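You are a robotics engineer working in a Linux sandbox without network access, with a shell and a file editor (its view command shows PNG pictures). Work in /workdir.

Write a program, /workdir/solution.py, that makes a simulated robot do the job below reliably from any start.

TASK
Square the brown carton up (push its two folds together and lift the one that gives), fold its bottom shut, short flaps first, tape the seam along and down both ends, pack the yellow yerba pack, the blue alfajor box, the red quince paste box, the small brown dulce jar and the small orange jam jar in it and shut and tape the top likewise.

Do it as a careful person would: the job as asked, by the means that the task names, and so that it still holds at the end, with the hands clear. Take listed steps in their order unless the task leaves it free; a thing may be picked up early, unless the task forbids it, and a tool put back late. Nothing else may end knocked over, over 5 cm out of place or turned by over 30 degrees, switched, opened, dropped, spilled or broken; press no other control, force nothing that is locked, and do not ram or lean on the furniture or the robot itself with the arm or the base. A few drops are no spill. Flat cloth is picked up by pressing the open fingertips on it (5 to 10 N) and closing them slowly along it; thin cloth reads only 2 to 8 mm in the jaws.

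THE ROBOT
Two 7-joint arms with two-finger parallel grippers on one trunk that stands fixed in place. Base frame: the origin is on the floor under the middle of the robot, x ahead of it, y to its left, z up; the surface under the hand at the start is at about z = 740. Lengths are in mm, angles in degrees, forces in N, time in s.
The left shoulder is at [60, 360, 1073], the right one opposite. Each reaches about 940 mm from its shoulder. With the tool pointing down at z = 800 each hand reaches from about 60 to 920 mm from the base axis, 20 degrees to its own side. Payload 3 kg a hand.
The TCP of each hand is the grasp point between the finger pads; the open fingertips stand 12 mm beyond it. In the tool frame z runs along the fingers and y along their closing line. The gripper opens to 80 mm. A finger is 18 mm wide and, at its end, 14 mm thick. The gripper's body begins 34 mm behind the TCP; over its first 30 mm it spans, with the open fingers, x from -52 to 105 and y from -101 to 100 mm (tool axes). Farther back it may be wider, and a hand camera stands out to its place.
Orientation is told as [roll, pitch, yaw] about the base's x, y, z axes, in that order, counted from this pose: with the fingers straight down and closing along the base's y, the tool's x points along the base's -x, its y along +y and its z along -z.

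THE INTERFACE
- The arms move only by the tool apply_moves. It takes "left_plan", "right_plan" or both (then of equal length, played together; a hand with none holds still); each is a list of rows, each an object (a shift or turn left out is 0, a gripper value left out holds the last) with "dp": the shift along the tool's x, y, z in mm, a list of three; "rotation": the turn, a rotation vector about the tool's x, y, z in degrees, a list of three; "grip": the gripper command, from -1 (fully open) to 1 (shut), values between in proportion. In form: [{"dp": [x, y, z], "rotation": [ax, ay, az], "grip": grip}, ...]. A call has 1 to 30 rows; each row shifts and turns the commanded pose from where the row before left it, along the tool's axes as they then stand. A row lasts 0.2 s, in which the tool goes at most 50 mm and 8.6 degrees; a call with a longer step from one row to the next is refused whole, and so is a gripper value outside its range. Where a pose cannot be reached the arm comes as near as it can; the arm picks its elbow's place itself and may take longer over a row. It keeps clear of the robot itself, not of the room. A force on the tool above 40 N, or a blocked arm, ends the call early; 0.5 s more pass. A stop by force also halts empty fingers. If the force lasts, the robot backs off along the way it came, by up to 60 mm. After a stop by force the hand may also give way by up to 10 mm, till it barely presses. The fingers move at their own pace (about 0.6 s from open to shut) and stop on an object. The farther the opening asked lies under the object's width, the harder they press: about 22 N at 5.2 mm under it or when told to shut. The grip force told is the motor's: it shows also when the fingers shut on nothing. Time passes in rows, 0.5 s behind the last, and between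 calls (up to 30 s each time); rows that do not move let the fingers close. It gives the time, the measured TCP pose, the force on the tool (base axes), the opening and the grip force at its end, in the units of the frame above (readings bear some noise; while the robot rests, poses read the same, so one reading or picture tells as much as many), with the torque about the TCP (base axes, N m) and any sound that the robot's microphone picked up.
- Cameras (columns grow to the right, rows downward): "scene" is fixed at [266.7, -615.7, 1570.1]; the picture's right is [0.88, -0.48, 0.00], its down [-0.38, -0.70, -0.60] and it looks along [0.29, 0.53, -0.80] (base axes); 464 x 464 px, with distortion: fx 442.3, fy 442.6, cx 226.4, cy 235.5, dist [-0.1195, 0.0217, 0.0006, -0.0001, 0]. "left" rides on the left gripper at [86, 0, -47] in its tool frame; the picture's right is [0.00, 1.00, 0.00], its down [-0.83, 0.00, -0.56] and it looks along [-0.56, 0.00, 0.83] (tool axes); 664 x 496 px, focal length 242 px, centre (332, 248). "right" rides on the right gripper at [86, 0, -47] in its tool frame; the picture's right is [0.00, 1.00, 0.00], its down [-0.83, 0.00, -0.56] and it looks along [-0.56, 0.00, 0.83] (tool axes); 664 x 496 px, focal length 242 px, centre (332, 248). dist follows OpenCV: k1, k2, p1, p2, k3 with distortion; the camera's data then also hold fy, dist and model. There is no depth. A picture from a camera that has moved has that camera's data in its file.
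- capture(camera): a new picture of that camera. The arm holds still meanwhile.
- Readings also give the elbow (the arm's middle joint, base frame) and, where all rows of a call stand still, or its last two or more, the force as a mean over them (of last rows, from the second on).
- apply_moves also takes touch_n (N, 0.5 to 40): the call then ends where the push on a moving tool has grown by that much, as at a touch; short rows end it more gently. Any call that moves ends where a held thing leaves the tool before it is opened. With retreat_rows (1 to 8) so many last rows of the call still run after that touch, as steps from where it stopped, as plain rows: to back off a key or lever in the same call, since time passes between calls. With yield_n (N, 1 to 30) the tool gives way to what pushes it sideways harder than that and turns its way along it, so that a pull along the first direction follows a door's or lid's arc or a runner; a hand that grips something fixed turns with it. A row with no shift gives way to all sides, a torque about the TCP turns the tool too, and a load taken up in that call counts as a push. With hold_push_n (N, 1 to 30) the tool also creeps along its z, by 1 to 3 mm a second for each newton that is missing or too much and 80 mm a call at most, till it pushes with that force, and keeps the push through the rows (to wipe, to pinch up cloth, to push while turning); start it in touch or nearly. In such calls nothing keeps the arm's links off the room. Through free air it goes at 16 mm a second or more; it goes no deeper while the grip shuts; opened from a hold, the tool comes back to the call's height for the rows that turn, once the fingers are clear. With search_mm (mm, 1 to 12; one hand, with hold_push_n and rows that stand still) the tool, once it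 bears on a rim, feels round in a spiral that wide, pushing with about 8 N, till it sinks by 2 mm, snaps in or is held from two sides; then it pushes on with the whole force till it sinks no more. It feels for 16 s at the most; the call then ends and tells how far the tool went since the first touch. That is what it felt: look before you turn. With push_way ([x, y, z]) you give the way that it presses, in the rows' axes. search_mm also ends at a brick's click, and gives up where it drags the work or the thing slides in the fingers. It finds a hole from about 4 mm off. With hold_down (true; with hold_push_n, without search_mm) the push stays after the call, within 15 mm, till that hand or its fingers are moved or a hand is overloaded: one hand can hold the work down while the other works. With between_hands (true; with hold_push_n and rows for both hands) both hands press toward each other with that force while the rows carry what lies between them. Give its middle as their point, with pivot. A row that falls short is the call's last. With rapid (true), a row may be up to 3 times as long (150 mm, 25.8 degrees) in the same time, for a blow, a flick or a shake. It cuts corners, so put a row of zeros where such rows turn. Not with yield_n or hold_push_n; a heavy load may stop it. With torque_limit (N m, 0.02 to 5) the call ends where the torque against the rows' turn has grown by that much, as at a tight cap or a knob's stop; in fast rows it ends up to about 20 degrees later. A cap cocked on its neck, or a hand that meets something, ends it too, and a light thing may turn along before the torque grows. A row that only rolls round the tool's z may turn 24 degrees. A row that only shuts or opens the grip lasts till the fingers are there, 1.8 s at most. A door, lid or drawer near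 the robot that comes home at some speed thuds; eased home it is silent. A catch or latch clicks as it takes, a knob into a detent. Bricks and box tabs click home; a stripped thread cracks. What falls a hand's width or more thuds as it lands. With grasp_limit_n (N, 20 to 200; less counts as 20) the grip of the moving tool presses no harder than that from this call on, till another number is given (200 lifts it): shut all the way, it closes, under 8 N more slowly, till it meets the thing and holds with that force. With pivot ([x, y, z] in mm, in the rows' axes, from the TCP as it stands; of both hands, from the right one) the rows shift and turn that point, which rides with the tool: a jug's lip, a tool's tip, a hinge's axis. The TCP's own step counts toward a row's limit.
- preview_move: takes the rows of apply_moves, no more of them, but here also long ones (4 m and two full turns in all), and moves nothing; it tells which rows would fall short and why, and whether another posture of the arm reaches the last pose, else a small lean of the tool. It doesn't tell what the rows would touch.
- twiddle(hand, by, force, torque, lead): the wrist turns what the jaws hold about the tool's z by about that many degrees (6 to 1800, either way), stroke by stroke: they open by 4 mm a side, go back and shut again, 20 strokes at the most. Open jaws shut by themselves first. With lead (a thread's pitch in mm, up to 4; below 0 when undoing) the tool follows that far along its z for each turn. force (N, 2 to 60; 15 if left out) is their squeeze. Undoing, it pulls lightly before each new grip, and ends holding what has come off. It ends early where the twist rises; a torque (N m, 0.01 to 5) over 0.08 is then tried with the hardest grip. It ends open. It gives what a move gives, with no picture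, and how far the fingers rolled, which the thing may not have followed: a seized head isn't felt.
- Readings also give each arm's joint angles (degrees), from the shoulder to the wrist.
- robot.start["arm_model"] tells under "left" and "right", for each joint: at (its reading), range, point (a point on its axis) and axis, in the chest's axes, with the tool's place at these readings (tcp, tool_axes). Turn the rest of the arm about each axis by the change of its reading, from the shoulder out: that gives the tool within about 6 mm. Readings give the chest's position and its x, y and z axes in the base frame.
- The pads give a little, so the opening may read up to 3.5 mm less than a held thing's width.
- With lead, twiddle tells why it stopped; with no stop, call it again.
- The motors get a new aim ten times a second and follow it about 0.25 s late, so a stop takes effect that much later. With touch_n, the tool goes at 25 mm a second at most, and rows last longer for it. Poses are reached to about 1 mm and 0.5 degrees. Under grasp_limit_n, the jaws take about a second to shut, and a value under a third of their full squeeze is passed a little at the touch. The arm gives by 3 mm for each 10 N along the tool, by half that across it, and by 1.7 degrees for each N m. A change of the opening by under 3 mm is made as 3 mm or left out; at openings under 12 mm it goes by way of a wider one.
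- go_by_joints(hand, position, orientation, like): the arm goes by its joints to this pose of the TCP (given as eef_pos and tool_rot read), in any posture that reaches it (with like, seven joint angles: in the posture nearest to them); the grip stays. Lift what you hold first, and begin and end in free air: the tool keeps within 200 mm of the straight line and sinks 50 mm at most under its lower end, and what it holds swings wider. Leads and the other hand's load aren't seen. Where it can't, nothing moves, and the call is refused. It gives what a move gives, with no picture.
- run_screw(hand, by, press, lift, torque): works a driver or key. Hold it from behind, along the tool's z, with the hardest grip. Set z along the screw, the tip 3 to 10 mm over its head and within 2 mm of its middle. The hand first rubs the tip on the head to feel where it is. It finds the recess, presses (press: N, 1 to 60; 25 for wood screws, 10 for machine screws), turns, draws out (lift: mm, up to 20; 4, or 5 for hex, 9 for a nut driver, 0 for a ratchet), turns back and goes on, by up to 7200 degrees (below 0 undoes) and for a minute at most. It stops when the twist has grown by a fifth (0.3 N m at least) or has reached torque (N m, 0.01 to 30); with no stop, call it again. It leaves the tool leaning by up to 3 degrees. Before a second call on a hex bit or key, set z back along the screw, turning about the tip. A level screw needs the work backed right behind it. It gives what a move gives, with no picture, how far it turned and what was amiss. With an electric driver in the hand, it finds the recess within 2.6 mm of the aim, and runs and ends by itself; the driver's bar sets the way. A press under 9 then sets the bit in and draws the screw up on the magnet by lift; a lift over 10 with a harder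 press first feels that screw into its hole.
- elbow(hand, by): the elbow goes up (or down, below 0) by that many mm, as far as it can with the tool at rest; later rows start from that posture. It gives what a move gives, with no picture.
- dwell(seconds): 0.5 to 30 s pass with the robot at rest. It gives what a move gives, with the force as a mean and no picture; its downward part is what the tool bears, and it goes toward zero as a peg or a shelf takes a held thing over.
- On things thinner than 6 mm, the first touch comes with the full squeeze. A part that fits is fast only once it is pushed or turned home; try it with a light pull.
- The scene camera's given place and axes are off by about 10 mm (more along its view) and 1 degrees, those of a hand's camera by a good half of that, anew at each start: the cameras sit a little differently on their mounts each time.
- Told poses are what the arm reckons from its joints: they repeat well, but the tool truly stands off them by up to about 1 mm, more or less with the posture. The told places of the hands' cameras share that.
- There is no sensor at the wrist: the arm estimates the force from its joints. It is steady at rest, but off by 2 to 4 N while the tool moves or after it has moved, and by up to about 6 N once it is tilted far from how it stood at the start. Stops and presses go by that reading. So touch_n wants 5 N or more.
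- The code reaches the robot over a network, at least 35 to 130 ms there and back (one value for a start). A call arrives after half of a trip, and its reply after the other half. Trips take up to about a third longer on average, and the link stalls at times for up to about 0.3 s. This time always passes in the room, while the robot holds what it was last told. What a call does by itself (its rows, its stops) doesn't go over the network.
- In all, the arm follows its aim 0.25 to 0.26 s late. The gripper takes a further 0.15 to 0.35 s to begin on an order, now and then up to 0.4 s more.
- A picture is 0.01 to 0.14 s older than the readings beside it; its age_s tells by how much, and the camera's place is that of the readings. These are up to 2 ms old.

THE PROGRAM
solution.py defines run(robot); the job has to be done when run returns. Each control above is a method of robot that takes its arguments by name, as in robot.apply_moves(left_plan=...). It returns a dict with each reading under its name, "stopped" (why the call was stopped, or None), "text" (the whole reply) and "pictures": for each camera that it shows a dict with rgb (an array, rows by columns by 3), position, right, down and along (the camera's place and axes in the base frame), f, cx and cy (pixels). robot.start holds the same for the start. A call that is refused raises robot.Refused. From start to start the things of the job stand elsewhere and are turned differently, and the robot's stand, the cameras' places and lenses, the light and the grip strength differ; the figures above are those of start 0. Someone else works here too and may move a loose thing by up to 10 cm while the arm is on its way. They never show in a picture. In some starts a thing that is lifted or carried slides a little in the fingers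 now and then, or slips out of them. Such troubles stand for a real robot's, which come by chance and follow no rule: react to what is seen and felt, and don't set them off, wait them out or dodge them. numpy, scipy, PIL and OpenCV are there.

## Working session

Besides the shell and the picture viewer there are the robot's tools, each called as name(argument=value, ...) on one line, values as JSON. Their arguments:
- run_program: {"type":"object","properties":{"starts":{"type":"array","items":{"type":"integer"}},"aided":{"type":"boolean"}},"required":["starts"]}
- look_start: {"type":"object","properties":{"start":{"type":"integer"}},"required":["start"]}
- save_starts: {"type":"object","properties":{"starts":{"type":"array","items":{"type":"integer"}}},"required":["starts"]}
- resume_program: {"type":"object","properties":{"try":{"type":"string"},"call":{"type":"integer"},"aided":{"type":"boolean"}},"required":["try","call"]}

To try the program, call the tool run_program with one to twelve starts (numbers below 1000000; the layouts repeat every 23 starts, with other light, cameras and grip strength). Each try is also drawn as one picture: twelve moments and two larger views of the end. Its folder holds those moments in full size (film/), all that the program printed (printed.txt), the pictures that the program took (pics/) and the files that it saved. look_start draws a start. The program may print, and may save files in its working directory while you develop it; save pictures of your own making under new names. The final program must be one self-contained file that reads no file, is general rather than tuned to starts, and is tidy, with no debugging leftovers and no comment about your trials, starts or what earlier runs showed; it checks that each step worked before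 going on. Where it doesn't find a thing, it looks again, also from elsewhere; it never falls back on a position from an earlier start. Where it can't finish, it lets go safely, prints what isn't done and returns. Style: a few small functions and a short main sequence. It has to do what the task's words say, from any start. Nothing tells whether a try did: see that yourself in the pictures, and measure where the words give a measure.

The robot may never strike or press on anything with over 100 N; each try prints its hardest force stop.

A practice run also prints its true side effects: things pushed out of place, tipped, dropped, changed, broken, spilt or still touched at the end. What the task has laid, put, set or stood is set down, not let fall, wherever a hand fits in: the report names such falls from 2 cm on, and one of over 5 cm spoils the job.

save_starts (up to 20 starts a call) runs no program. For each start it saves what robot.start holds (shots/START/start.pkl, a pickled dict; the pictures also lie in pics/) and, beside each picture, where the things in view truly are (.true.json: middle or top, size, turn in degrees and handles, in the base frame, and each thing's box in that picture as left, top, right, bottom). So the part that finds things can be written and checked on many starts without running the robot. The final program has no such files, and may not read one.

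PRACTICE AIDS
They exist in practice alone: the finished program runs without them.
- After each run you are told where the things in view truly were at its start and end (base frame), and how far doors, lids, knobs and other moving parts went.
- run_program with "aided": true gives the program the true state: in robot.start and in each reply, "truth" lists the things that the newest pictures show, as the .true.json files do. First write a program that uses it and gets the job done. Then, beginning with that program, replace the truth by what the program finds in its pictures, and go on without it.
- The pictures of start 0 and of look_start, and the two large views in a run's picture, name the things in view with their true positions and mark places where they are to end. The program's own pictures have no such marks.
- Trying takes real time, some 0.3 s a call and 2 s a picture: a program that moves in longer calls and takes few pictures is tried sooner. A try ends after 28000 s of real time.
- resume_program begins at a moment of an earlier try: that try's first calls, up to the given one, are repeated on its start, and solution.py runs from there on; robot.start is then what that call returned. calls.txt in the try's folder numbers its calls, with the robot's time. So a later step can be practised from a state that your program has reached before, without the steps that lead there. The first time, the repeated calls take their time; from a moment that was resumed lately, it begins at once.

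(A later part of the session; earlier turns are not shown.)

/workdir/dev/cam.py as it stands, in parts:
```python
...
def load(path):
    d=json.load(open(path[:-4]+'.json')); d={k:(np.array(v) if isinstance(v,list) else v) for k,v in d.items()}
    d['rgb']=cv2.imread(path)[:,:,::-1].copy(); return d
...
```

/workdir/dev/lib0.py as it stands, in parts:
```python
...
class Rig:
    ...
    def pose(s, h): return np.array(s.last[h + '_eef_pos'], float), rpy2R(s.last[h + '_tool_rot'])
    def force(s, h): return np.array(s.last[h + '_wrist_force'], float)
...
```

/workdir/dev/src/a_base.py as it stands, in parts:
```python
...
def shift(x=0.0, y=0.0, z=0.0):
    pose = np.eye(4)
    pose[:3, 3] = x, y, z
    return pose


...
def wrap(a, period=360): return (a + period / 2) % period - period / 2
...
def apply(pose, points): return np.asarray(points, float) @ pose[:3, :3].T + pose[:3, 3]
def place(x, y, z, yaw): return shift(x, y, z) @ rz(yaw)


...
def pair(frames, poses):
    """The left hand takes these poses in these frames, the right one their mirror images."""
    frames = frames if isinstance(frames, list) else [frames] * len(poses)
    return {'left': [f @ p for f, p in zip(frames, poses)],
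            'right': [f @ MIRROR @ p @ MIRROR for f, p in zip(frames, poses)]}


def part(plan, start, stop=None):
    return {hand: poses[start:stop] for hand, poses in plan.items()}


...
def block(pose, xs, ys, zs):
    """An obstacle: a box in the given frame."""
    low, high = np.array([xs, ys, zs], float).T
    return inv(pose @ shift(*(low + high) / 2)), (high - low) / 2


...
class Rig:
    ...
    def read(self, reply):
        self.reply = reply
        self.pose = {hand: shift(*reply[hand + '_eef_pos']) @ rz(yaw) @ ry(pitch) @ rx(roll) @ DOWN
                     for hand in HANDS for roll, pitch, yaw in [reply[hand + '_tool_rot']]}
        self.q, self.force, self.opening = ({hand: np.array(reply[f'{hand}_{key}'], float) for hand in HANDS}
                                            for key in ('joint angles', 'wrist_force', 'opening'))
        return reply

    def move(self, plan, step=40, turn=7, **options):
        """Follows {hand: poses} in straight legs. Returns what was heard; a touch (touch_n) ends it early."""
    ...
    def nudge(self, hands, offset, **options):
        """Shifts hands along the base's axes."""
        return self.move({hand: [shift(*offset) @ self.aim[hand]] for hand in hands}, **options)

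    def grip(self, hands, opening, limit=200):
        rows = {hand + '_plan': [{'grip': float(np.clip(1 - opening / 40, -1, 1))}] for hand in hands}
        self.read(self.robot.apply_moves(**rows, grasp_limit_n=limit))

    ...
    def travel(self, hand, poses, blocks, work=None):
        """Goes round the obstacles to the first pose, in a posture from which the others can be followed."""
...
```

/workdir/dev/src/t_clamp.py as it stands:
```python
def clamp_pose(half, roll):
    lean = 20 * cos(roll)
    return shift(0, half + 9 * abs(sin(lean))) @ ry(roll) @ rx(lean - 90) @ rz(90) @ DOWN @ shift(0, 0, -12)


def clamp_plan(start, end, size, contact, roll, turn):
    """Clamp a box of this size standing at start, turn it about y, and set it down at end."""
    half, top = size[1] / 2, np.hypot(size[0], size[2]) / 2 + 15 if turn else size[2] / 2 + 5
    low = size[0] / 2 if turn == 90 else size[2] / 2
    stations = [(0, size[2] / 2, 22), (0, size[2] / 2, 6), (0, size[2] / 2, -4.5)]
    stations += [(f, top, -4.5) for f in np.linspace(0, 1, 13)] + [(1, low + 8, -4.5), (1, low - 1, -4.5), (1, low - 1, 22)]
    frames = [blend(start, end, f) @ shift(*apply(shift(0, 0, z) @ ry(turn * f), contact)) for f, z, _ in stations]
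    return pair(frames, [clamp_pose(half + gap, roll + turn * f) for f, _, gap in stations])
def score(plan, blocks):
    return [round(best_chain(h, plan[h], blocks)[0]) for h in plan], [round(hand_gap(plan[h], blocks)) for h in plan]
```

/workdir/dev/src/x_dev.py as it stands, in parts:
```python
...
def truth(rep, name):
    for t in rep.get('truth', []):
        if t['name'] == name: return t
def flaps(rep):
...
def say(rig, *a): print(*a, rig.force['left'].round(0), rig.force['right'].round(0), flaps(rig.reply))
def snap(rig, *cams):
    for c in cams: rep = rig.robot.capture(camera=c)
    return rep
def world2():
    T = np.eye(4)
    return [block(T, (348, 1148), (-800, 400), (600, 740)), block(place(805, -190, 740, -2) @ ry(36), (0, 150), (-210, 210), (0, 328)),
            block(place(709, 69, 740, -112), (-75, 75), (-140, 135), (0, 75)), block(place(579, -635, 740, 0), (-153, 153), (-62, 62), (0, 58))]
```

View /workdir/runs/030_start2/film.png

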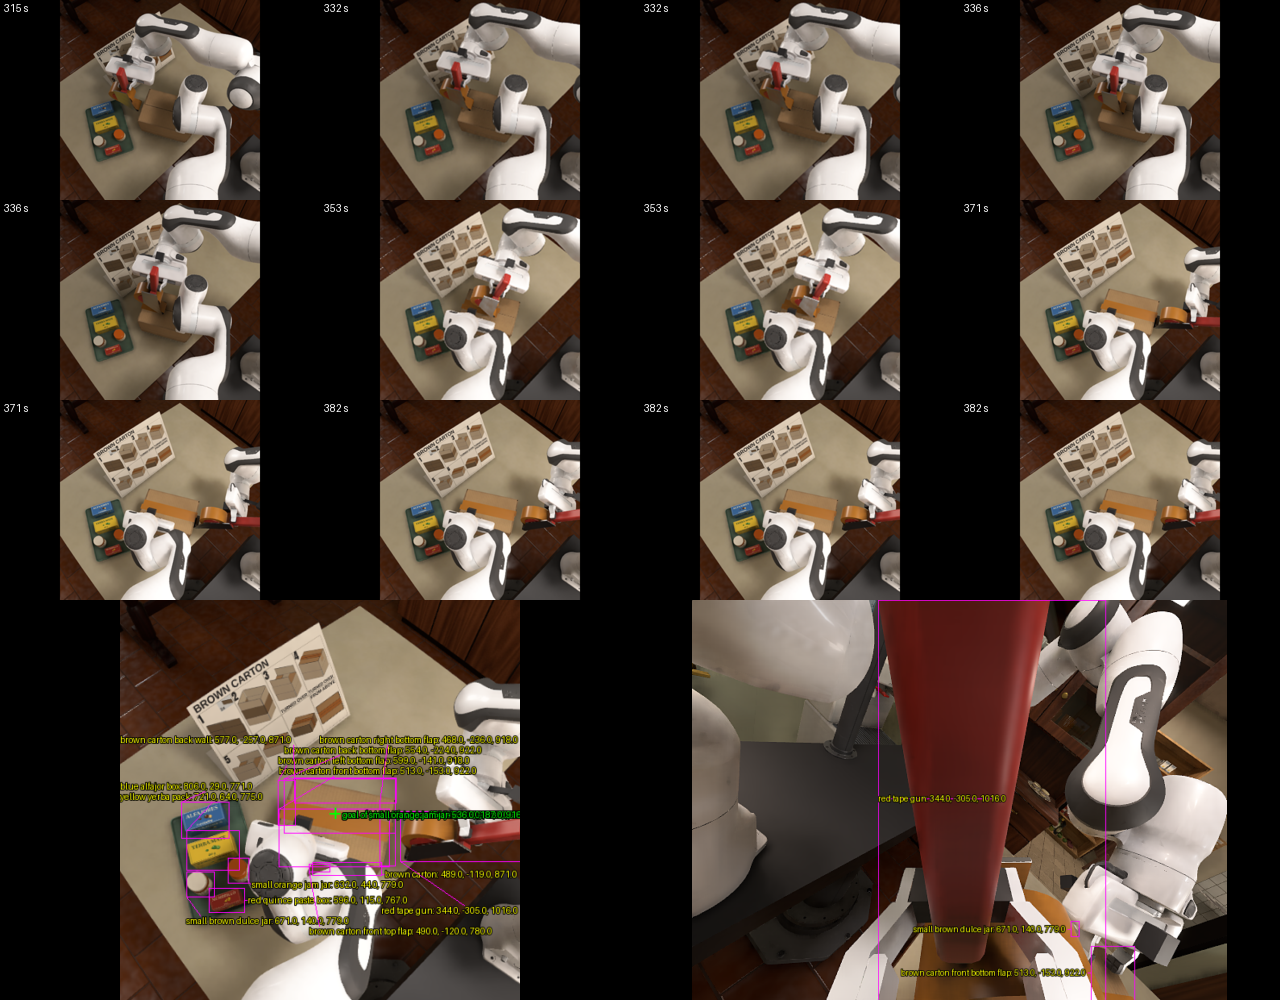

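```bash
cd /workdir; cat dev/tape0.py dev/gun0.py dev/s1.py; tail -30 runs/030_start2/calls.txt; cat runs/030_start2/printed.txt | tail -30; ls runs/030_start2 runs/030_start2/pics runs/031_start2/pics runs/032_start2/pics runs/033_start2/pics
```

```text
c1 = np.array([528, -190.5, 0.]); e = turn(Z, 32) @ np.array([1, 0, 0.]); n = np.cross(Z, e)
def loc(F): return np.round([F @ e, F @ n, F[2]], 0)
def heard(rep): return [l for l in rep['text'].splitlines() if l.startswith('heard')] or ''
def go(g, a, z, tilt=0, step=5, nn=0):
    rep = g.move(right=gp(c1 + e * a + Z * z + n * nn, tilt, -e), step=step)
    print(round(a), round(z), tilt, loc(g.force('right')), loc(g.force('left')), flaps(rep).replace('Bl=90 Br=90', '')[:42], slip(g, rep)[12:], heard(rep))
    return rep
def view(g, a, nn, z, ta, tz):
    joints_to(g, 'left', *look_pose(c1 + e * a + n * nn + Z * z, c1 + e * ta + Z * tz, Z)); return g.r.capture(camera='left')
Tg = frame([0, 0, -1], [-1, 0, 0]); pg = np.array([-45, -17, 0.])
def gp(r, tilt, d=np.array([-1, 0, 0.])):
    zg = np.cross(Z, d); G = turn(zg, tilt) @ np.column_stack([-Z, -d, zg])
    return (np.array(r, float) + G @ (pg - ROLLER), G @ Tg)
def slip(g, rep):
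    t = truth(rep, 'red tape gun')
    if not t: return ''
    p, R = g.pose('right'); return 'gun in tool %s' % np.round(R.T @ (np.array(t['centre']) - p), 0)
def view(cam,yaw,pitch):
    R=turn(Z,yaw)@turn([0,1,0],pitch)@R0
    return np.array(cam,float)-R@np.array([86,0,-47.]),R
V={'right':[((400,-300,1250),0,15),((560,-600,1200),90,10),((540,-130,1200),-70,0),((380,-330,1130),20,-10)],
   'left':[((400,200,1250),0,15),((580,20,1200),70,0),((600,400,1200),-90,10),((380,180,1130),-30,-10)]}
def run(robot):
    g = Rig(robot); T = {}
    def note(rep):
        for t in rep.get('truth', []): T[t['name']] = t
    note(robot.start)
    for k in range(4):
        g.move(left=view(*V['left'][k]), right=view(*V['right'][k]))
        for c in ('left', 'right') + (('scene',) if k == 0 else ()): note(robot.capture(camera=c))
    json.dump(T, open('T.json', 'w'))
147 333.8 s apply_moves
148 335.2 s apply_moves
149 335.4 s capture
150 335.5 s capture
151 335.7 s capture
152 337.3 s apply_moves
153 338.7 s apply_moves
154 342.0 s go_by_joints
155 342.1 s capture
156 347.2 s apply_moves
157 348.9 s apply_moves
158 350.6 s apply_moves
159 353.4 s apply_moves
160 356.5 s apply_moves
161 359.3 s apply_moves
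162 361.8 s apply_moves
163 364.2 s apply_moves
164 366.6 s apply_moves
165 368.3 s apply_moves
166 369.7 s apply_moves
167 371.2 s apply_moves
168 371.3 s capture
169 373.0 s apply_moves
170 374.4 s apply_moves
171 375.7 s apply_moves
172 376.9 s apply_moves
173 378.1 s apply_moves
174 380.0 s apply_moves
175 381.4 s apply_moves
176 381.6 s capture
Bb=90 Bf=90 Bl=90 Br=90 C[486, -120, 871] y-148 t90 Tr=0 w=88
Bb=90 Bf=90 Bl=90 C[486, -120, 871] y-148 t90 Tf=1 Tl=0 Tr=0 w=88
[-3. -1.  5.] [-0. -0.  5.] Bb=90 Bf=90 Bl=90 C[486, -120, 871] y-148 t90 Tf=1 Tl=0 Tr=0 w=88
-20 934 10 [1. 0. 4.] [-3.  1.  5.] Bb=90 Bf=90 Bl=90 C[486, -120, 871] y-148  [-45.  18.   0.] ['heard: rip, rip']
-70 934 22 [ 2. -0.  2.] [-3.  1.  5.] Bb=90 Bf=90 Bl=90 C[486, -120, 871] y-148  [-45.  17.   0.] ['heard: rip']
-115 934 35 [ 0. -2.  0.] [-4.  1.  6.] Bb=90 Bf=90 Bl=90 C[486, -120, 871] y-148  [-46.  17.   0.] ['heard: rip']
-126 934 39 [-1. -1.  4.] [-3. -0.  4.] Bb=90 Bf=90 Bl=90 C[486, -120, 871] y-148  [-46.  18.   0.] 
-132 930 45 [ 1. -0. -4.] [-2.  2.  5.] Bb=90 Bf=90 Bl=90 C[487, -120, 871] y-148  [-45.  18.   0.] 
-135 924 51 [-3. -0. -0.] [-1.  1.  5.] Bb=90 Bf=90 Bl=90 C[487, -120, 871] y-148  [-45.  17.   1.] 
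-135 910 55 [-1. -1. -3.] [-1.  1.  5.] Bb=90 Bf=90 Bl=90 C[488, -120, 871] y-147  [-45.  18.  -0.] 
-135 890 55 [-2. -1. -2.] [-1.  1.  5.] Bb=90 Bf=90 Bl=90 C[488, -120, 871] y-147  [-46.  17.   0.] 
-135 870 55 [-4. -1. -2.] [-1.  1.  5.] Bb=90 Bf=90 Bl=90 C[488, -120, 871] y-147  [-46.  18.   0.] 
-135 870 48 [-5. -0. -4.] [-1.  1.  5.] Bb=90 Bf=90  C[488, -120, 871] y-147 t90 T [-46.  17.   1.] 
-135 870 42 [-5. -1. -5.] [-0. -0.  5.] Bb=90 Bf=90  C[488, -120, 871] y-147 t90 T [-46.  17.   0.] ['heard: snap']
-135 870 38 [-5. -0. -3.] [0. 1. 5.] Bb=90 Bf=90  C[488, -120, 871] y-146 t90 T [-46.  18.   1.] 
-135 870 34 [-6. -1. -3.] [-1.  3.  6.] Bb=90 Bf=90  C[488, -120, 871] y-146 t90 T [-45.  17.   0.] 
-135 870 30 [-8. -3. -1.] [-1.  1.  6.] Bb=90 Bf=90  C[490, -119, 871] y-145 t90 T [-45.  17.   1.] 
-150 865 34 [ 2. -1. -2.] [-1.  2.  6.] Bb=90 Bf=90  C[489, -119, 871] y-145 t90 T [-46.  17.  -0.] 
-180 870 34 [ 1. -1. -3.] [-2.  2.  7.] Bb=90 Bf=90  C[489, -119, 871] y-145 t90 T [-46.  18.   0.] 
runs/030_start2:
calls.txt
film
film.png
pics
printed.txt
solution.py

runs/030_start2/pics:
195_scene.json
195_scene.png
199_left.json
199_left.png
213_scene.json
213_scene.png
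221_scene.json
221_scene.png

runs/031_start2/pics:
224_scene.json
224_scene.png
229_left.json
229_left.png
231_left.json
231_left.png
233_left.json
233_left.png
234_scene.json
234_scene.png

runs/032_start2/pics:
172_scene.json
172_scene.png
194_left.json
194_left.png

runs/033_start2/pics:
000_left.json
000_left.png
000_right.json
000_right.png
000_scene.json
000_scene.png
```

View /workdir/start0/pics/000_scene.png

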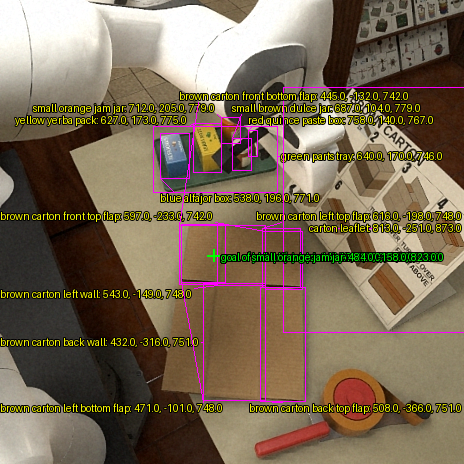

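```bash
cd /workdir/dev; cat > src/mk.sh <<'E'
#!/bin/bash
cd /workdir/dev/src; cat a_base.py "$@" > /workdir/solution.py
E
chmod +x src/mk.sh; cd src; cat > /tmp/t1.py <<'E'
exec(open('a_base.py').read()); exec(open('x_dev.py').read()); exec(open('t_clamp.py').read())
W=world2(); size=(247,167,184)
for roll in (-180,-150,-120,-90,-60,0):
    print(roll, score(clamp_plan(place(536,-187,740,35),place(536,-187,740,15),size,(0,0,15),roll,0),W))
for yaw in (15,5,0):
  for x,y in ((536,-187),(536,-230)):
    for roll,turn in ((-180,180),(0,-180)):
        print(yaw,x,y,roll, score(clamp_plan(place(x,y,740,yaw),place(x,y,740,yaw),size,(0,0,10),roll,turn),W))
E
python3 /tmp/t1.py
```

```text
-180 ([-99, 50], [26, 26])
-150 ([12, 42], [9, 30])
-120 ([21, 34], [20, 21])
-90 ([18, 37], [5, 5])
-60 ([7, 45], [21, 21])
0 ([-99, 50], [38, 93])
15 536 -187 -180 ([19, 53], [19, 22])
15 536 -187 0 ([17, 50], [1, 1])
15 536 -230 -180 ([15, 56], [22, 22])
15 536 -230 0 ([13, 53], [1, 1])
5 536 -187 -180 ([36, 44], [14, 22])
5 536 -187 0 ([34, 41], [1, 1])
5 536 -230 -180 ([33, 46], [22, 22])
5 536 -230 0 ([31, 43], [1, 1])
0 536 -187 -180 ([46, 39], [6, 22])
0 536 -187 0 ([44, 36], [1, 1])
0 536 -230 -180 ([43, 41], [21, 22])
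0 536 -230 0 ([41, 39], [1, 1])
```

```bash
cd /workdir/dev/src; cat > t_gun.py <<'E'
GRASP = shift(-45, -17, 0) @ DOWN
GUN_BALLS = [np.array([*apply(inv(GRASP), b[:3]), b[3]]) for b in
             [(-138, -17, 0, 20), (-100, -17, 0, 20), (35, 9, 0, 60), (95, -20, 0, 42), (135, -42, 0, 36)]]
def roller(a, z, tilt): return shift(a, 0, z) @ ry(90 - tilt) @ rx(90) @ shift(-141.5, 50.5, 0) @ GRASP
def carton_block(site, size=(247, 167, 184)): return block(site, (-size[0] / 2, size[0] / 2), (-size[1] / 2, size[1] / 2), (0, size[2]))
def clamp(rig, plan, W, here):
    rig.grip(HANDS, 50)
    for hand in HANDS:
        rig.travel(hand, [shift(0, 0, 130) @ plan[hand][0]] + plan[hand], W + [here], W)
    rig.move(part(plan, 0, 2)); say(rig, 'near')
    rig.move(part(plan, 2, 3), step=3); say(rig, 'clamped')
    rig.move(part(plan, 3, 4), step=15); say(rig, 'lifted')
    rig.move(part(plan, 4, 10), step=25, turn=5); say(rig, 'half')
    rig.move(part(plan, 10, -2), step=25, turn=5); say(rig, 'turned')
    rig.move(part(plan, -2, -1), step=3); say(rig, 'down')
    rig.move(part(plan, -1), step=6); say(rig, 'free')
    rig.nudge(HANDS, (0, 0, 130))
E
cat > e21a.py <<'E'
def run(robot):
    rig = Rig(robot); W = world2(); site = place(536, -187, 740, 35)
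    rig.load['right'] = GUN_BALLS
    rig.nudge(['left'], (0, 0, 80)); rig.nudge(['right'], (-15, -10, 100))
    home = place(579, -635, 769, 0) @ GRASP
    rig.travel('right', [shift(0, 0, 120) @ home, home], W[:3] + [carton_block(site)], W[:3]); say(rig, 'over home')
    rig.move({'right': [shift(0, 0, 15) @ home]}); rig.move({'right': [shift(0, 0, -8) @ home]}, step=4, touch_n=6); say(rig, 'set', rig.pose['right'][:3, 3])
    rig.grip(['right'], 60); rig.load['right'] = (); rig.nudge(['right'], (0, 0, 100))
    print(truth(snap(rig, 'right'), 'red tape gun'))
    size = (247, 167, 184); site2 = place(536, -210, 740, 12)
    clamp(rig, clamp_plan(site, site2, size, (0, 0, 22), -120, 0), W, carton_block(site))
    snap(rig, 'scene')
    clamp(rig, clamp_plan(site2, site2, size, (0, 0, 15), -180, 180), W, carton_block(site2))
    print(flaps(snap(rig, 'left', 'right', 'scene')))
E
./mk.sh x_dev.py t_clamp.py t_gun.py e21a.py
```

```text
(no output)
```

resume_program(try="runs/030_start2", call=176, aided=true)

```text
start 2: the program ran to its end; ended at 451 s after 44 calls; force stops 0; side effects: none; picture: runs/035_start2/film.png
truly, at the start (base frame, mm): brown carton middle [560.0, -235.0, 742.0], turned -90.0 degrees; yellow yerba pack middle [721.0, 64.0, 775.0], turned -112.0 degrees; brown carton inside top [515.0, -235.0, 823.0], turned -90.0 degrees; blue alfajor box middle [806.0, 29.0, 771.0], turned -112.0 degrees; red quince paste box middle [596.0, 115.0, 767.0], turned -112.0 degrees; small brown dulce jar middle [671.0, 140.0, 779.0], turned -112.0 degrees; small orange jam jar middle [632.0, 44.0, 779.0], turned -112.0 degrees; brown carton front bottom flap middle [469.0, -235.0, 742.0], turned to 0.0 degrees (shut 90.0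, open 0.0); brown carton left bottom flap middle [473.0, -195.0, 748.0], turned to 0.0 degrees (shut 90.0, open 0.0); brown carton back bottom flap middle [469.0, -395.0, 751.0], turned to 0.0 degrees (shut 90.0, open 0.0); brown carton left wall middle [560.0, -195.0, 748.0], turned to 2.0 degrees (shut 90.0, open 0.0); brown carton back wall middle [560.0, -395.0, 751.0], turned to 178.0 degrees (shut 90.0, open 0.0); brown carton front top flap middle [651.0, -235.0, 742.0], turned to 0.0 degrees (shut 90.0, open 0.0); brown carton left top flap middle [647.0, -195.0, 748.0], turned to 0.0 degrees (shut 90.0, open 0.0); brown carton back top flap middle [651.0, -395.0, 751.0], turned to 0.0 degrees (shut 90.0, open 0.0); green parts tray middle [709.0, 69.0, 746.0], turned -112.0 degrees
truly, at the end (base frame, mm): brown carton middle [486.0, -137.0, 871.0], turned -168.0 degrees; yellow yerba pack middle [721.0, 64.0, 775.0], turned -112.0 degrees; brown carton inside top [503.0, -217.0, 916.0], turned -168.0 degrees; blue alfajor box middle [806.0, 29.0, 771.0], turned -112.0 degrees; red quince paste box middle [596.0, 115.0, 767.0], turned -112.0 degrees; small brown dulce jar middle [671.0, 140.0, 779.0], turned -112.0 degrees; brown carton front bottom flap middle [495.0, -176.0, 922.0], turned to 90.2 degrees (shut 90.0, open 0.0); brown carton back bottom flap middle [506.0, -258.0, 922.0], turned to 90.2 degrees (shut 90.0, open 0.0); brown carton back wall middle [514.0, -298.0, 871.0], turned to 92.4 degrees (shut 90.0, open 0.0); brown carton left bottom flap middle [579.0, -199.0, 918.0], turned to 89.9 degrees (shut 90.0, open 0.0); brown carton left wall middle [619.0, -192.0, 871.0], turned to 87.6 degrees (shut 90.0, open 0.0); brown carton right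 bottom flap middle [421.0, -236.0, 918.0], turned to 89.9 degrees (shut 90.0, open 0.0); brown carton front top flap middle [486.0, -137.0, 780.0], turned to 0.8 degrees (shut 90.0, open 0.0); brown carton back top flap middle [514.0, -298.0, 780.0], turned to 0.5 degrees (shut 90.0, open 0.0); brown carton right wall middle [381.0, -243.0, 871.0], turned to 87.6 degrees (shut 90.0, open 0.0); green parts tray middle [709.0, 69.0, 746.0], turned -112.0 degrees
truly, parts that move: brown carton front bottom flap turns from 90 (shut) to 0 (open) degrees: 0 at the start, 0 to 90.3 on the way, 90.2 at the end; brown carton left bottom flap turns from 90 (shut) to 0 (open) degrees: 0 at the start, 0 to 90 on the way, 89.9 at the end; brown carton back bottom flap turns from 90 (shut) to 0 (open) degrees: 0 at the start, 0 to 90.3 on the way, 90.2 at the end; brown carton left wall turns from 90 (shut) to 0 (open) degrees: 2 at the start, 2 to 87.6 on the way, 87.6 at the end; brown carton back wall turns from 90 (shut) to 0 (open) degrees: 178 at the start, 92.4 to 178 on the way, 92.4 at the end; brown carton front top flap turns from 90 (shut) to 0 (open) degrees: 0 at the start, 0 to 1.1 on the way, 0.8 at the end; brown carton left top flap turns from 90 (shut) to 0 (open) degrees: 0 at the start, 0 to 0.1 on the way, 0.1 at the end; brown carton back top flap turns from 90 (shut) to 0 (open) degrees: 0 at the start, 0 to 0.5 on the way, 0.5 at the end
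over home [0. 1. 0.] [-0.  2. -4.] Bb=90 Bf=90 Bl=90 Br=90 C[489, -119, 871] y-145 t90 I[536, -186, 916] Tf=0 w=88
set [ 534.3 -652.6  769.2] [ 1. -1.  1.] [ 1.  0. -3.] Bb=90 Bf=90 Bl=90 Br=90 C[489, -119, 871] y-145 t90 I[536, -186, 916] Tf=0 w=88
{'name': 'red tape gun', 'centre': [580.0, -635.0, 769.0], 'size': [307.0, 125.0, 58.0], 'yaw': 0.0, 'tilt': 0, 'foot_top_z': [740.0, 798.0], 'handles': [[486.0, -652.0, 769.0]]}
near [-0. -1. -0.] [-0. -2. -0.] Bb=90 Bf=90 Bl=90 Br=90 C[489, -119, 871] y-145 t90 I[536, -186, 916] Tf=0 Tl=0 w=88
clamped [-7. 10.  4.] [  7. -12.  -1.] Bb=90 Bf=90 Bl=90 Br=90 C[490, -121, 871] y-145 t90 I[537, -188, 916] Tf=0 Tl=0 w=88
lifted [-7. 10. -1.] [  8. -10.  -2.] Bb=90 Bf=90 Bl=90 Br=90 C[489, -121, 875] y-145 t90 I[536, -187, 920] Tf=0 Tl=0 w=88
half [-6.  8. -2.] [  6. -10.  -1.] Bb=90 Bf=90 Bl=90 Br=90 C[505, -124, 876] y-157 t90 I[537, -199, 920] Tf=0 Tl=0 w=88
turned [-4. 10. -1.] [  2. -11.  -2.] Bb=90 Bf=90 Bl=90 Br=90 C[521, -130, 879] y-168 t90 I[537, -210, 923] Tf=0 Tl=0 w=88
down [-3.  9.  7.] [  3. -11.   2.] Bb=90 Bf=90 Bl=90 Br=90 C[521, -131, 871] y-168 t90 I[537, -211, 916] Tf=1 Tl=0 w=88
free [ 0.  1. -1.] [-1.  1.  1.] Bb=90 Bf=90 Bl=90 Br=90 C[521, -130, 871] y-168 t90 I[537, -210, 916] Tf=1 Tl=0 w=88
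near [-1. -1. -2.] [-1. -1.  1.] Bb=90 Bf=90 Bl=90 Br=90 C[521, -130, 871] y-168 t90 I[537, -210, 916] Tf=1 Tl=0 Tr=0 w=88
clamped [-2.  9. -0.] [  1. -11.   0.] Bb=90 Bf=90 Bl=90 Br=90 C[520, -130, 871] y-168 t90 I[537, -210, 916] Tf=1 Tl=0 Tr=0 w=88
lifted [ 0.  2. -2.] [-1. -4. -0.] Bb=90 Bf=90 Bl=90 Br=90 C[520, -130, 871] y-168 t90 I[537, -210, 916] Tf=1 Tl=0 Tr=0 w=88
half [-1.  9.  4.] [  5. -10.   6.] Bb=90 Bf=90 Bl=90 Br=90 C[516, -131, 871] y-168 t90 I[533, -211, 916] Tf=1 Tl=0 Tr=0 w=88
turned [-2. 10. -1.] [  0. -11.   2.] Bb=90 Bf=90 Bl=90 Br=90 C[486, -137, 871] y-168 t90 I[503, -217, 916] Tf=1 Tl=0 Tr=0 w=88
down [-3. 10. -1.] [  2. -11.   2.] Bb=90 Bf=90 Bl=90 Br=90 C[487, -138, 871] y-168 t90 I[503, -218, 916] Tf=1 Tl=0 Tr=0 w=88
free [-1. -2. -3.] [-1. -0.  1.] Bb=90 Bf=90 Bl=90 Br=90 C[486, -137, 871] y-168 t90 I[503, -217, 916] Tf=1 Tl=0 Tr=0 w=88
Bb=90 Bf=90 Bl=90 Br=90 C[486, -137, 871] y-168 t90 I[503, -217, 916] Tb=0 Tf=1 w=88
```

View /workdir/runs/035_start2/film.png

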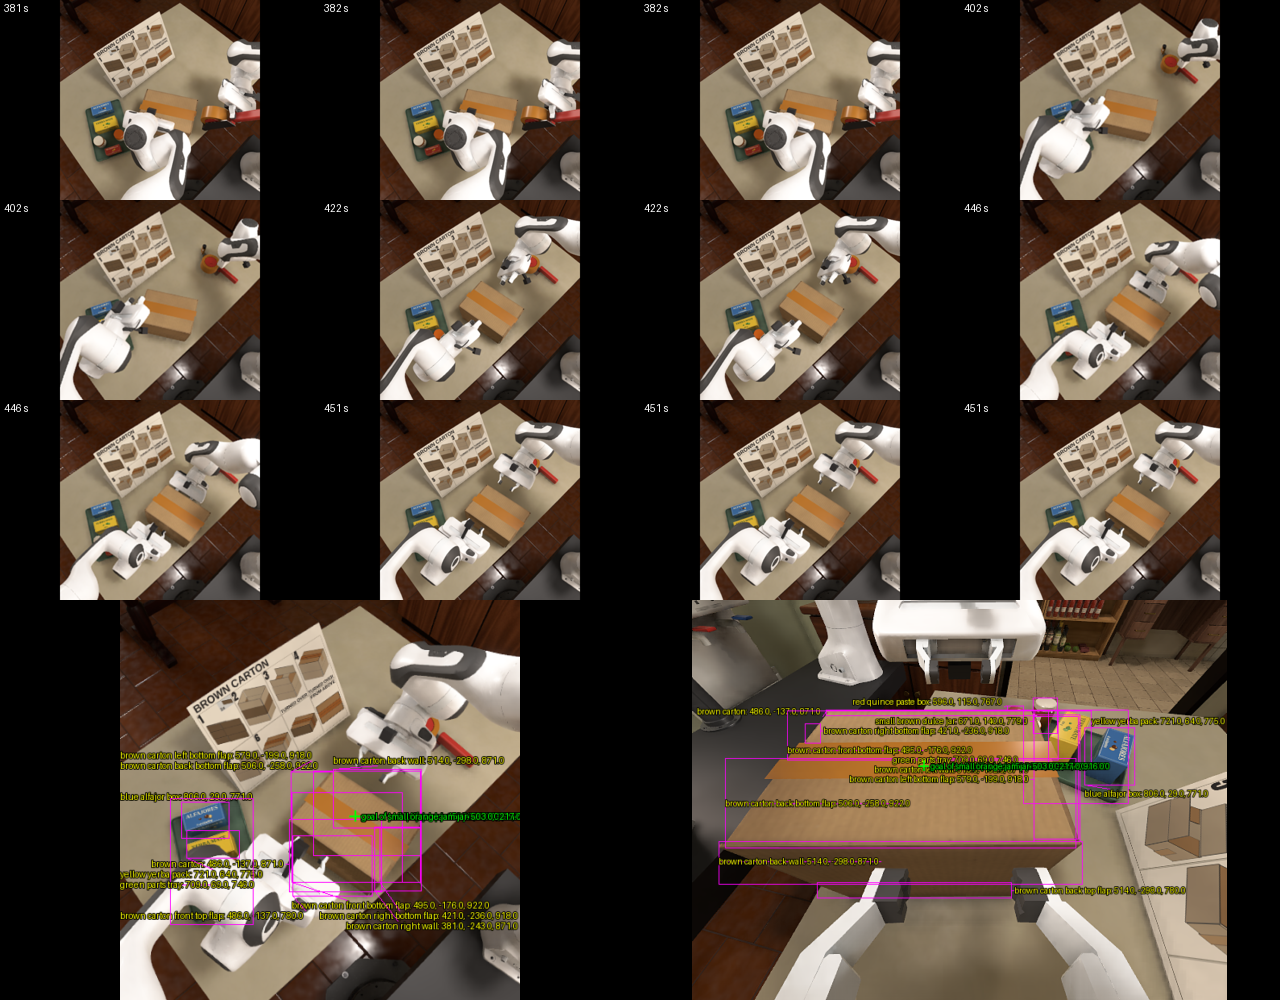

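```bash
cd /workdir; cat dev/clamp0.py; tail -32 runs/035_start2/calls.txt | tr '\n' ';'; ls runs/035_start2/film
```

```text
def clamp_poses(c, yaw, psi, half, gam=0):
    """c: point midway between the contacts; psi=0: cameras up"""
    a = turn(Z, yaw) @ np.array([0, 1., 0]); up = turn(a, psi) @ Z; out = {}
    for h, s in (('left', 1), ('right', -1)):
        R = frame(-s * a * np.cos(np.radians(gam)) - up * np.sin(np.radians(gam)), up)
        out[h] = (np.asarray(c, float) + s * a * half - R @ np.array([9, 0, 12.]) + up * 9, R)
    return out
def seq(L): return {h: [x[h] for x in L] for h in ('left', 'right')}
def jj(g): print('    q', g.last['left_joint angles'], g.last['right_joint angles'])
def pose_line(rep):
    out = []
    for t in rep.get('truth', []):
        n = t['name']
        if n == 'brown carton': out.append(f"C{t['centre']} y{t['yaw']} t{t['tilt']}")
        elif n.startswith('brown carton') and 'now' in t: out.append(''.join(w[0] for w in n.split()[2:]).replace('bb','Bb').replace('bt','Bt') + f"={t['now']:.0f}")
    return ' '.join(sorted(out))
189 398.8 s go_by_joints;190 400.5 s go_by_joints;191 402.1 s go_by_joints;192 403.7 s go_by_joints;193 406.1 s go_by_joints;194 407.6 s go_by_joints;195 409.1 s go_by_joints;196 411.5 s apply_moves;197 412.9 s apply_moves;198 413.8 s apply_moves;199 415.6 s apply_moves;200 417.6 s apply_moves;201 418.9 s apply_moves;202 420.5 s apply_moves;203 422.1 s apply_moves;204 422.2 s capture;205 423.1 s apply_moves;206 424.6 s go_by_joints;207 426.0 s go_by_joints;208 427.6 s go_by_joints;209 429.2 s go_by_joints;210 431.0 s apply_moves;211 432.4 s apply_moves;212 434.2 s apply_moves;213 439.9 s apply_moves;214 445.9 s apply_moves;215 447.4 s apply_moves;216 449.1 s apply_moves;217 450.5 s apply_moves;218 450.6 s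 capture;219 450.8 s capture;220 450.9 s capture;00_381s.png
01_382s.png
02_382s.png
03_402s.png
04_402s.png
05_422s.png
06_422s.png
07_446s.png
08_446s.png
09_451s.png
10_451s.png
11_451s.png
```

```bash
cd /workdir/dev/src; cat > e21b.py <<'E'
def cp(half, roll, lean):
    return shift(0, half + 9 * abs(sin(lean))) @ ry(roll) @ rx(lean - 90) @ rz(90) @ DOWN @ shift(0, 0, -12)
def run(robot):
    rig = Rig(robot); W = world2(); site = place(503, -217, 740, 12)
    for lean, sq in ((5, 4.5), (10, 4.5), (13, 4.5), (16, 4.5), (20, 4.5), (20, 8), (30, 4.5), (45, 4.5)):
        def go(z, gap, **k): rig.move(pair(site @ shift(0, 0, z), [cp(83.5 + gap, 0, lean)]), **k)
        go(125, 15); go(125, -sq, step=4); f = rig.force['left'][1]
        go(150, -sq, step=8); print(lean, sq, round(f), rig.force['left'].round(0), truth(rig.reply, 'brown carton')['centre'], end=' | ')
        go(125, -sq, step=8); print(rig.force['left'].round(0)); go(125, 15, step=8)
E
./mk.sh x_dev.py t_clamp.py t_gun.py e21b.py
```

```text
(no output)
```

resume_program(try="runs/035_start2", call=220, aided=true)

```text
start 2: the program ran to its end; ended at 506 s after 40 calls; force stops 0; side effects: none; picture: runs/036_start2/film.png
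truly, at the start (base frame, mm): brown carton middle [560.0, -235.0, 742.0], turned -90.0 degrees; yellow yerba pack middle [721.0, 64.0, 775.0], turned -112.0 degrees; brown carton inside top [515.0, -235.0, 823.0], turned -90.0 degrees; blue alfajor box middle [806.0, 29.0, 771.0], turned -112.0 degrees; red quince paste box middle [596.0, 115.0, 767.0], turned -112.0 degrees; small brown dulce jar middle [671.0, 140.0, 779.0], turned -112.0 degrees; small orange jam jar middle [632.0, 44.0, 779.0], turned -112.0 degrees; brown carton front bottom flap middle [469.0, -235.0, 742.0], turned to 0.0 degrees (shut 90.0, open 0.0); brown carton left bottom flap middle [473.0, -195.0, 748.0], turned to 0.0 degrees (shut 90.0, open 0.0); brown carton back bottom flap middle [469.0, -395.0, 751.0], turned to 0.0 degrees (shut 90.0, open 0.0); brown carton left wall middle [560.0, -195.0, 748.0], turned to 2.0 degrees (shut 90.0, open 0.0); brown carton back wall middle [560.0, -395.0, 751.0], turned to 178.0 degrees (shut 90.0, open 0.0); brown carton front top flap middle [651.0, -235.0, 742.0], turned to 0.0 degrees (shut 90.0, open 0.0); brown carton left top flap middle [647.0, -195.0, 748.0], turned to 0.0 degrees (shut 90.0, open 0.0); brown carton back top flap middle [651.0, -395.0, 751.0], turned to 0.0 degrees (shut 90.0, open 0.0); green parts tray middle [709.0, 69.0, 746.0], turned -112.0 degrees
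truly, at the end (base frame, mm): brown carton middle [487.0, -137.0, 871.0], turned -168.0 degrees; yellow yerba pack middle [721.0, 64.0, 775.0], turned -112.0 degrees; brown carton inside top [505.0, -217.0, 916.0], turned -168.0 degrees; blue alfajor box middle [806.0, 29.0, 771.0], turned -112.0 degrees; red quince paste box middle [596.0, 115.0, 767.0], turned -112.0 degrees; small brown dulce jar middle [671.0, 140.0, 779.0], turned -112.0 degrees; small orange jam jar middle [632.0, 44.0, 779.0], turned -112.0 degrees; brown carton back wall middle [515.0, -298.0, 871.0], turned to 92.4 degrees (shut 90.0, open 0.0); brown carton front bottom flap middle [496.0, -177.0, 922.0], turned to 90.1 degrees (shut 90.0, open 0.0); brown carton back bottom flap middle [507.0, -258.0, 922.0], turned to 90.1 degrees (shut 90.0, open 0.0); brown carton back top flap middle [515.0, -298.0, 780.0], turned to 0.6 degrees (shut 90.0, open 0.0); brown carton front top flap middle [487.0, -137.0, 780.0], turned to 0.1 degrees (shut 90.0, open 0.0); brown carton left bottom flap middle [580.0, -199.0, 918.0], turned to 89.8 degrees (shut 90.0, open 0.0); brown carton right bottom flap middle [422.0, -236.0, 918.0], turned to 89.9 degrees (shut 90.0, open 0.0); brown carton left wall middle [621.0, -192.0, 871.0], turned to 87.6 degrees (shut 90.0, open 0.0); brown carton right wall middle [382.0, -243.0, 871.0], turned to 87.6 degrees (shut 90.0, open 0.0)
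truly, parts that move: brown carton front bottom flap turns from 90 (shut) to 0 (open) degrees: 0 at the start, 0 to 90.3 on the way, 90.1 at the end; brown carton left bottom flap turns from 90 (shut) to 0 (open) degrees: 0 at the start, 0 to 90 on the way, 89.8 at the end; brown carton back bottom flap turns from 90 (shut) to 0 (open) degrees: 0 at the start, 0 to 90.3 on the way, 90.1 at the end; brown carton left wall turns from 90 (shut) to 0 (open) degrees: 2 at the start, 2 to 87.6 on the way, 87.6 at the end; brown carton back wall turns from 90 (shut) to 0 (open) degrees: 178 at the start, 92.4 to 178 on the way, 92.4 at the end; brown carton front top flap turns from 90 (shut) to 0 (open) degrees: 0 at the start, -0.1 to 1.1 on the way, 0.1 at the end; brown carton left top flap turns from 90 (shut) to 0 (open) degrees: 0 at the start, 0 to 0.1 on the way, 0.1 at the end; brown carton back top flap turns from 90 (shut) to 0 (open) degrees: 0 at the start, 0 to 0.6 on the way, 0.6 at the end
5 4.5 12 [-3.  9. -3.] [487.0, -137.0, 894.0] | [-4.  9.  1.]
10 4.5 11 [-5. 10. -2.] [487.0, -138.0, 896.0] | [-1. 11.  2.]
13 4.5 12 [-2. 10. -4.] [488.0, -137.0, 896.0] | [-4.  8.  1.]
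16 4.5 11 [-1. 11. -4.] [487.0, -138.0, 895.0] | [-3.  9.  1.]
20 4.5 11 [-4. 10. -2.] [487.0, -137.0, 871.0] | [-2. 12. -2.]
20 8 17 [-5. 17. -0.] [487.0, -138.0, 871.0] | [-4. 16. -0.]
30 4.5 10 [-2. 11. -0.] [488.0, -137.0, 871.0] | [-2. 12.  2.]
45 4.5 10 [-4. 10. -2.] [487.0, -137.0, 871.0] | [-3. 11.  1.]
```

```bash
cd /workdir/dev/src; sed -i 's/lean = 20 \* cos(roll)/lean = 14 * cos(roll)/' t_clamp.py; cat > e21c.py <<'E'
def run(robot):
    rig = Rig(robot); W = world2(); site = place(503, -217, 740, 12); size = (247, 167, 184)
    plan = clamp_plan(site, place(520, -250, 740, 12), size, (0, 0, 6), -180, 180); print(score(plan, W))
    clamp(rig, plan, W, carton_block(site))
    print(flaps(snap(rig, 'left', 'right', 'scene')))
E
./mk.sh x_dev.py t_clamp.py t_gun.py e21c.py
```

```text
(no output)
```

resume_program(try="runs/035_start2", call=220, aided=true)

```text
start 2: the program ran to its end; ended at 491 s after 24 calls; force stops 0; side effects: none; picture: runs/037_start2/film.png
truly, at the start (base frame, mm): brown carton middle [560.0, -235.0, 742.0], turned -90.0 degrees; yellow yerba pack middle [721.0, 64.0, 775.0], turned -112.0 degrees; brown carton inside top [515.0, -235.0, 823.0], turned -90.0 degrees; blue alfajor box middle [806.0, 29.0, 771.0], turned -112.0 degrees; red quince paste box middle [596.0, 115.0, 767.0], turned -112.0 degrees; small brown dulce jar middle [671.0, 140.0, 779.0], turned -112.0 degrees; small orange jam jar middle [632.0, 44.0, 779.0], turned -112.0 degrees; brown carton front bottom flap middle [469.0, -235.0, 742.0], turned to 0.0 degrees (shut 90.0, open 0.0); brown carton left bottom flap middle [473.0, -195.0, 748.0], turned to 0.0 degrees (shut 90.0, open 0.0); brown carton back bottom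 flap middle [469.0, -395.0, 751.0], turned to 0.0 degrees (shut 90.0, open 0.0); brown carton left wall middle [560.0, -195.0, 748.0], turned to 2.0 degrees (shut 90.0, open 0.0); brown carton back wall middle [560.0, -395.0, 751.0], turned to 178.0 degrees (shut 90.0, open 0.0); brown carton front top flap middle [651.0, -235.0, 742.0], turned to 0.0 degrees (shut 90.0, open 0.0); brown carton left top flap middle [647.0, -195.0, 748.0], turned to 0.0 degrees (shut 90.0, open 0.0); brown carton back top flap middle [651.0, -395.0, 751.0], turned to 0.0 degrees (shut 90.0, open 0.0); green parts tray middle [709.0, 69.0, 746.0], turned -112.0 degrees
truly, at the end (base frame, mm): brown carton middle [504.0, -170.0, 792.0], turned 12.0 degrees; yellow yerba pack middle [721.0, 64.0, 775.0], turned -112.0 degrees; brown carton inside top [521.0, -251.0, 748.0], turned 12.0 degrees; blue alfajor box middle [806.0, 29.0, 771.0], turned -112.0 degrees; red quince paste box middle [596.0, 115.0, 767.0], turned -112.0 degrees; small brown dulce jar middle [671.0, 140.0, 779.0], turned -112.0 degrees; brown carton front top flap middle [504.0, -171.0, 884.0], turned to 0.1 degrees (shut 90.0, open 0.0); brown carton back top flap middle [544.0, -329.0, 884.0], turned to 0.5 degrees (shut 90.0, open 0.0); brown carton back wall middle [544.0, -329.0, 792.0], turned to 92.4 degrees (shut 90.0, open 0.0); brown carton left top flap middle [405.0, -275.0, 880.0], turned to 0.1 degrees (shut 90.0, open 0.0); brown carton right top flap middle [643.0, -225.0, 880.0], turned to 0.4 degrees (shut 90.0, open 0.0); brown carton back bottom flap middle [536.0, -289.0, 742.0], turned to 90.2 degrees (shut 90.0, open 0.0); brown carton front bottom flap middle [513.0, -210.0, 742.0],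 turned to 90.2 degrees (shut 90.0, open 0.0); brown carton left wall middle [405.0, -275.0, 792.0], turned to 87.6 degrees (shut 90.0, open 0.0); brown carton right wall middle [643.0, -225.0, 792.0], turned to 87.6 degrees (shut 90.0, open 0.0); brown carton left bottom flap middle [444.0, -265.0, 746.0], turned to 89.9 degrees (shut 90.0, open 0.0)
truly, parts that move: brown carton front bottom flap turns from 90 (shut) to 0 (open) degrees: 0 at the start, 0 to 90.2 on the way, 90.2 at the end; brown carton left bottom flap turns from 90 (shut) to 0 (open) degrees: 0 at the start, 0 to 89.9 on the way, 89.9 at the end; brown carton back bottom flap turns from 90 (shut) to 0 (open) degrees: 0 at the start, 0 to 90.2 on the way, 90.2 at the end; brown carton left wall turns from 90 (shut) to 0 (open) degrees: 2 at the start, 2 to 87.6 on the way, 87.6 at the end; brown carton back wall turns from 90 (shut) to 0 (open) degrees: 178 at the start, 92.4 to 178 on the way, 92.4 at the end; brown carton front top flap turns from 90 (shut) to 0 (open) degrees: 0 at the start, 0 to 0.8 on the way, 0.1 at the end; brown carton left top flap turns from 90 (shut) to 0 (open) degrees: 0 at the start, 0 to 0.1 on the way, 0.1 at the end; brown carton back top flap turns from 90 (shut) to 0 (open) degrees: 0 at the start, 0 to 0.5 on the way, 0.5 at the end
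([24, 50], [8, 8])
near [1. 2. 1.] [-1. -2. -0.] Bb=90 Bf=90 Bl=90 Br=90 C[486, -137, 871] y-168 t90 I[503, -217, 916] Tb=0 Tf=1 w=88
clamped [-3. 10.  3.] [  2. -11.  -1.] Bb=90 Bf=90 Bl=90 Br=90 C[487, -138, 871] y-168 t90 I[504, -217, 916] Tb=0 Tf=0 w=88
lifted [-1.  7. -4.] [  1. -10.  -2.] Bb=90 Bf=90 Bl=90 Br=90 C[487, -137, 947] y-168 t89 I[504, -216, 993] Tb=0 Tf=0 w=88
half [-5. 11. -0.] [  3. -10.  -0.] Bb=90 Bf=90 Bl=90 Br=90 C[536, -146, 909] y175 t90 I[596, -217, 909] Tb=0 Tf=0 w=88
turned [-3. 10. -2.] [  2. -11.   1.] Bb=90 Bf=90 Bl=90 Br=90 C[504, -171, 798] y12 t89 Tb=0 Tf=0 w=88
down [-3.  9.  5.] [  3. -13.   5.] Bb=90 Bf=90 Bl=90 Br=90 C[505, -171, 792] y12 t90 Tb=0 Tf=0 w=88
free [ 0. -2. -1.] [0. 2. 2.] Bb=90 Bf=90 Bl=90 Br=90 C[504, -170, 792] y12 t90 Tb=0 Tf=0 w=88
Bb=90 Bf=90 Bl=90 C[504, -170, 792] y12 t90 I[521, -251, 748] Tb=0 Tf=0 Tl=0 Tr=0 w=88
```

```bash
cd /workdir/dev/src; cat >> x_dev.py <<'E'
def site_of(rep):
    """True carton frame from its inside."""
    t = truth(rep, 'brown carton inside'); c = truth(rep, 'brown carton')
    return place(*t['top'][:2], 740, wrap(c['yaw'], 180))
E
cat > e21d.py <<'E'
def run(robot):
    rig = Rig(robot); W = world2(); site = place(521, -251, 740, 12)
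    rig.nudge(['left'], (0, 120, 100))
    def at(x, y, z): return site @ shift(x, y, z) @ rz(-90) @ DOWN     # camera towards +y
    rig.travel('right', [at(0, -33, 240), at(0, -33, 45)], W + [carton_block(site)], W)
    rig.grip(['right'], 50)
    def go(x, y, z, step=5):
        rig.move({'right': [at(x, y, z)]}, step=step); c = truth(rig.reply, 'brown carton')
        print(x, y, z, apply(inv(site), c['centre']).round(1), c['yaw'], c['tilt'], rig.force['right'].round(0), flaps(rig.reply).split('748]')[-1])
    snap(rig, 'right')
    go(0, -33, 170, 10); go(0, -33, 130); go(0, -33, 90); snap(rig, 'right', 'scene'); go(0, -33, 45)
    snap(rig, 'right')
    for y in (-45, -55, -60): go(0, y, 45, 3)
    for y in (-35, -25, -20): go(0, y, 45, 3)
    go(0, -32, 45)
    for x in (15, 25, 30): go(x, -32, 45, 3)
    for x in (0, -15, -25): go(x, -32, 45, 3)
E
./mk.sh x_dev.py t_clamp.py t_gun.py e21d.py
```

```text
(no output)
```

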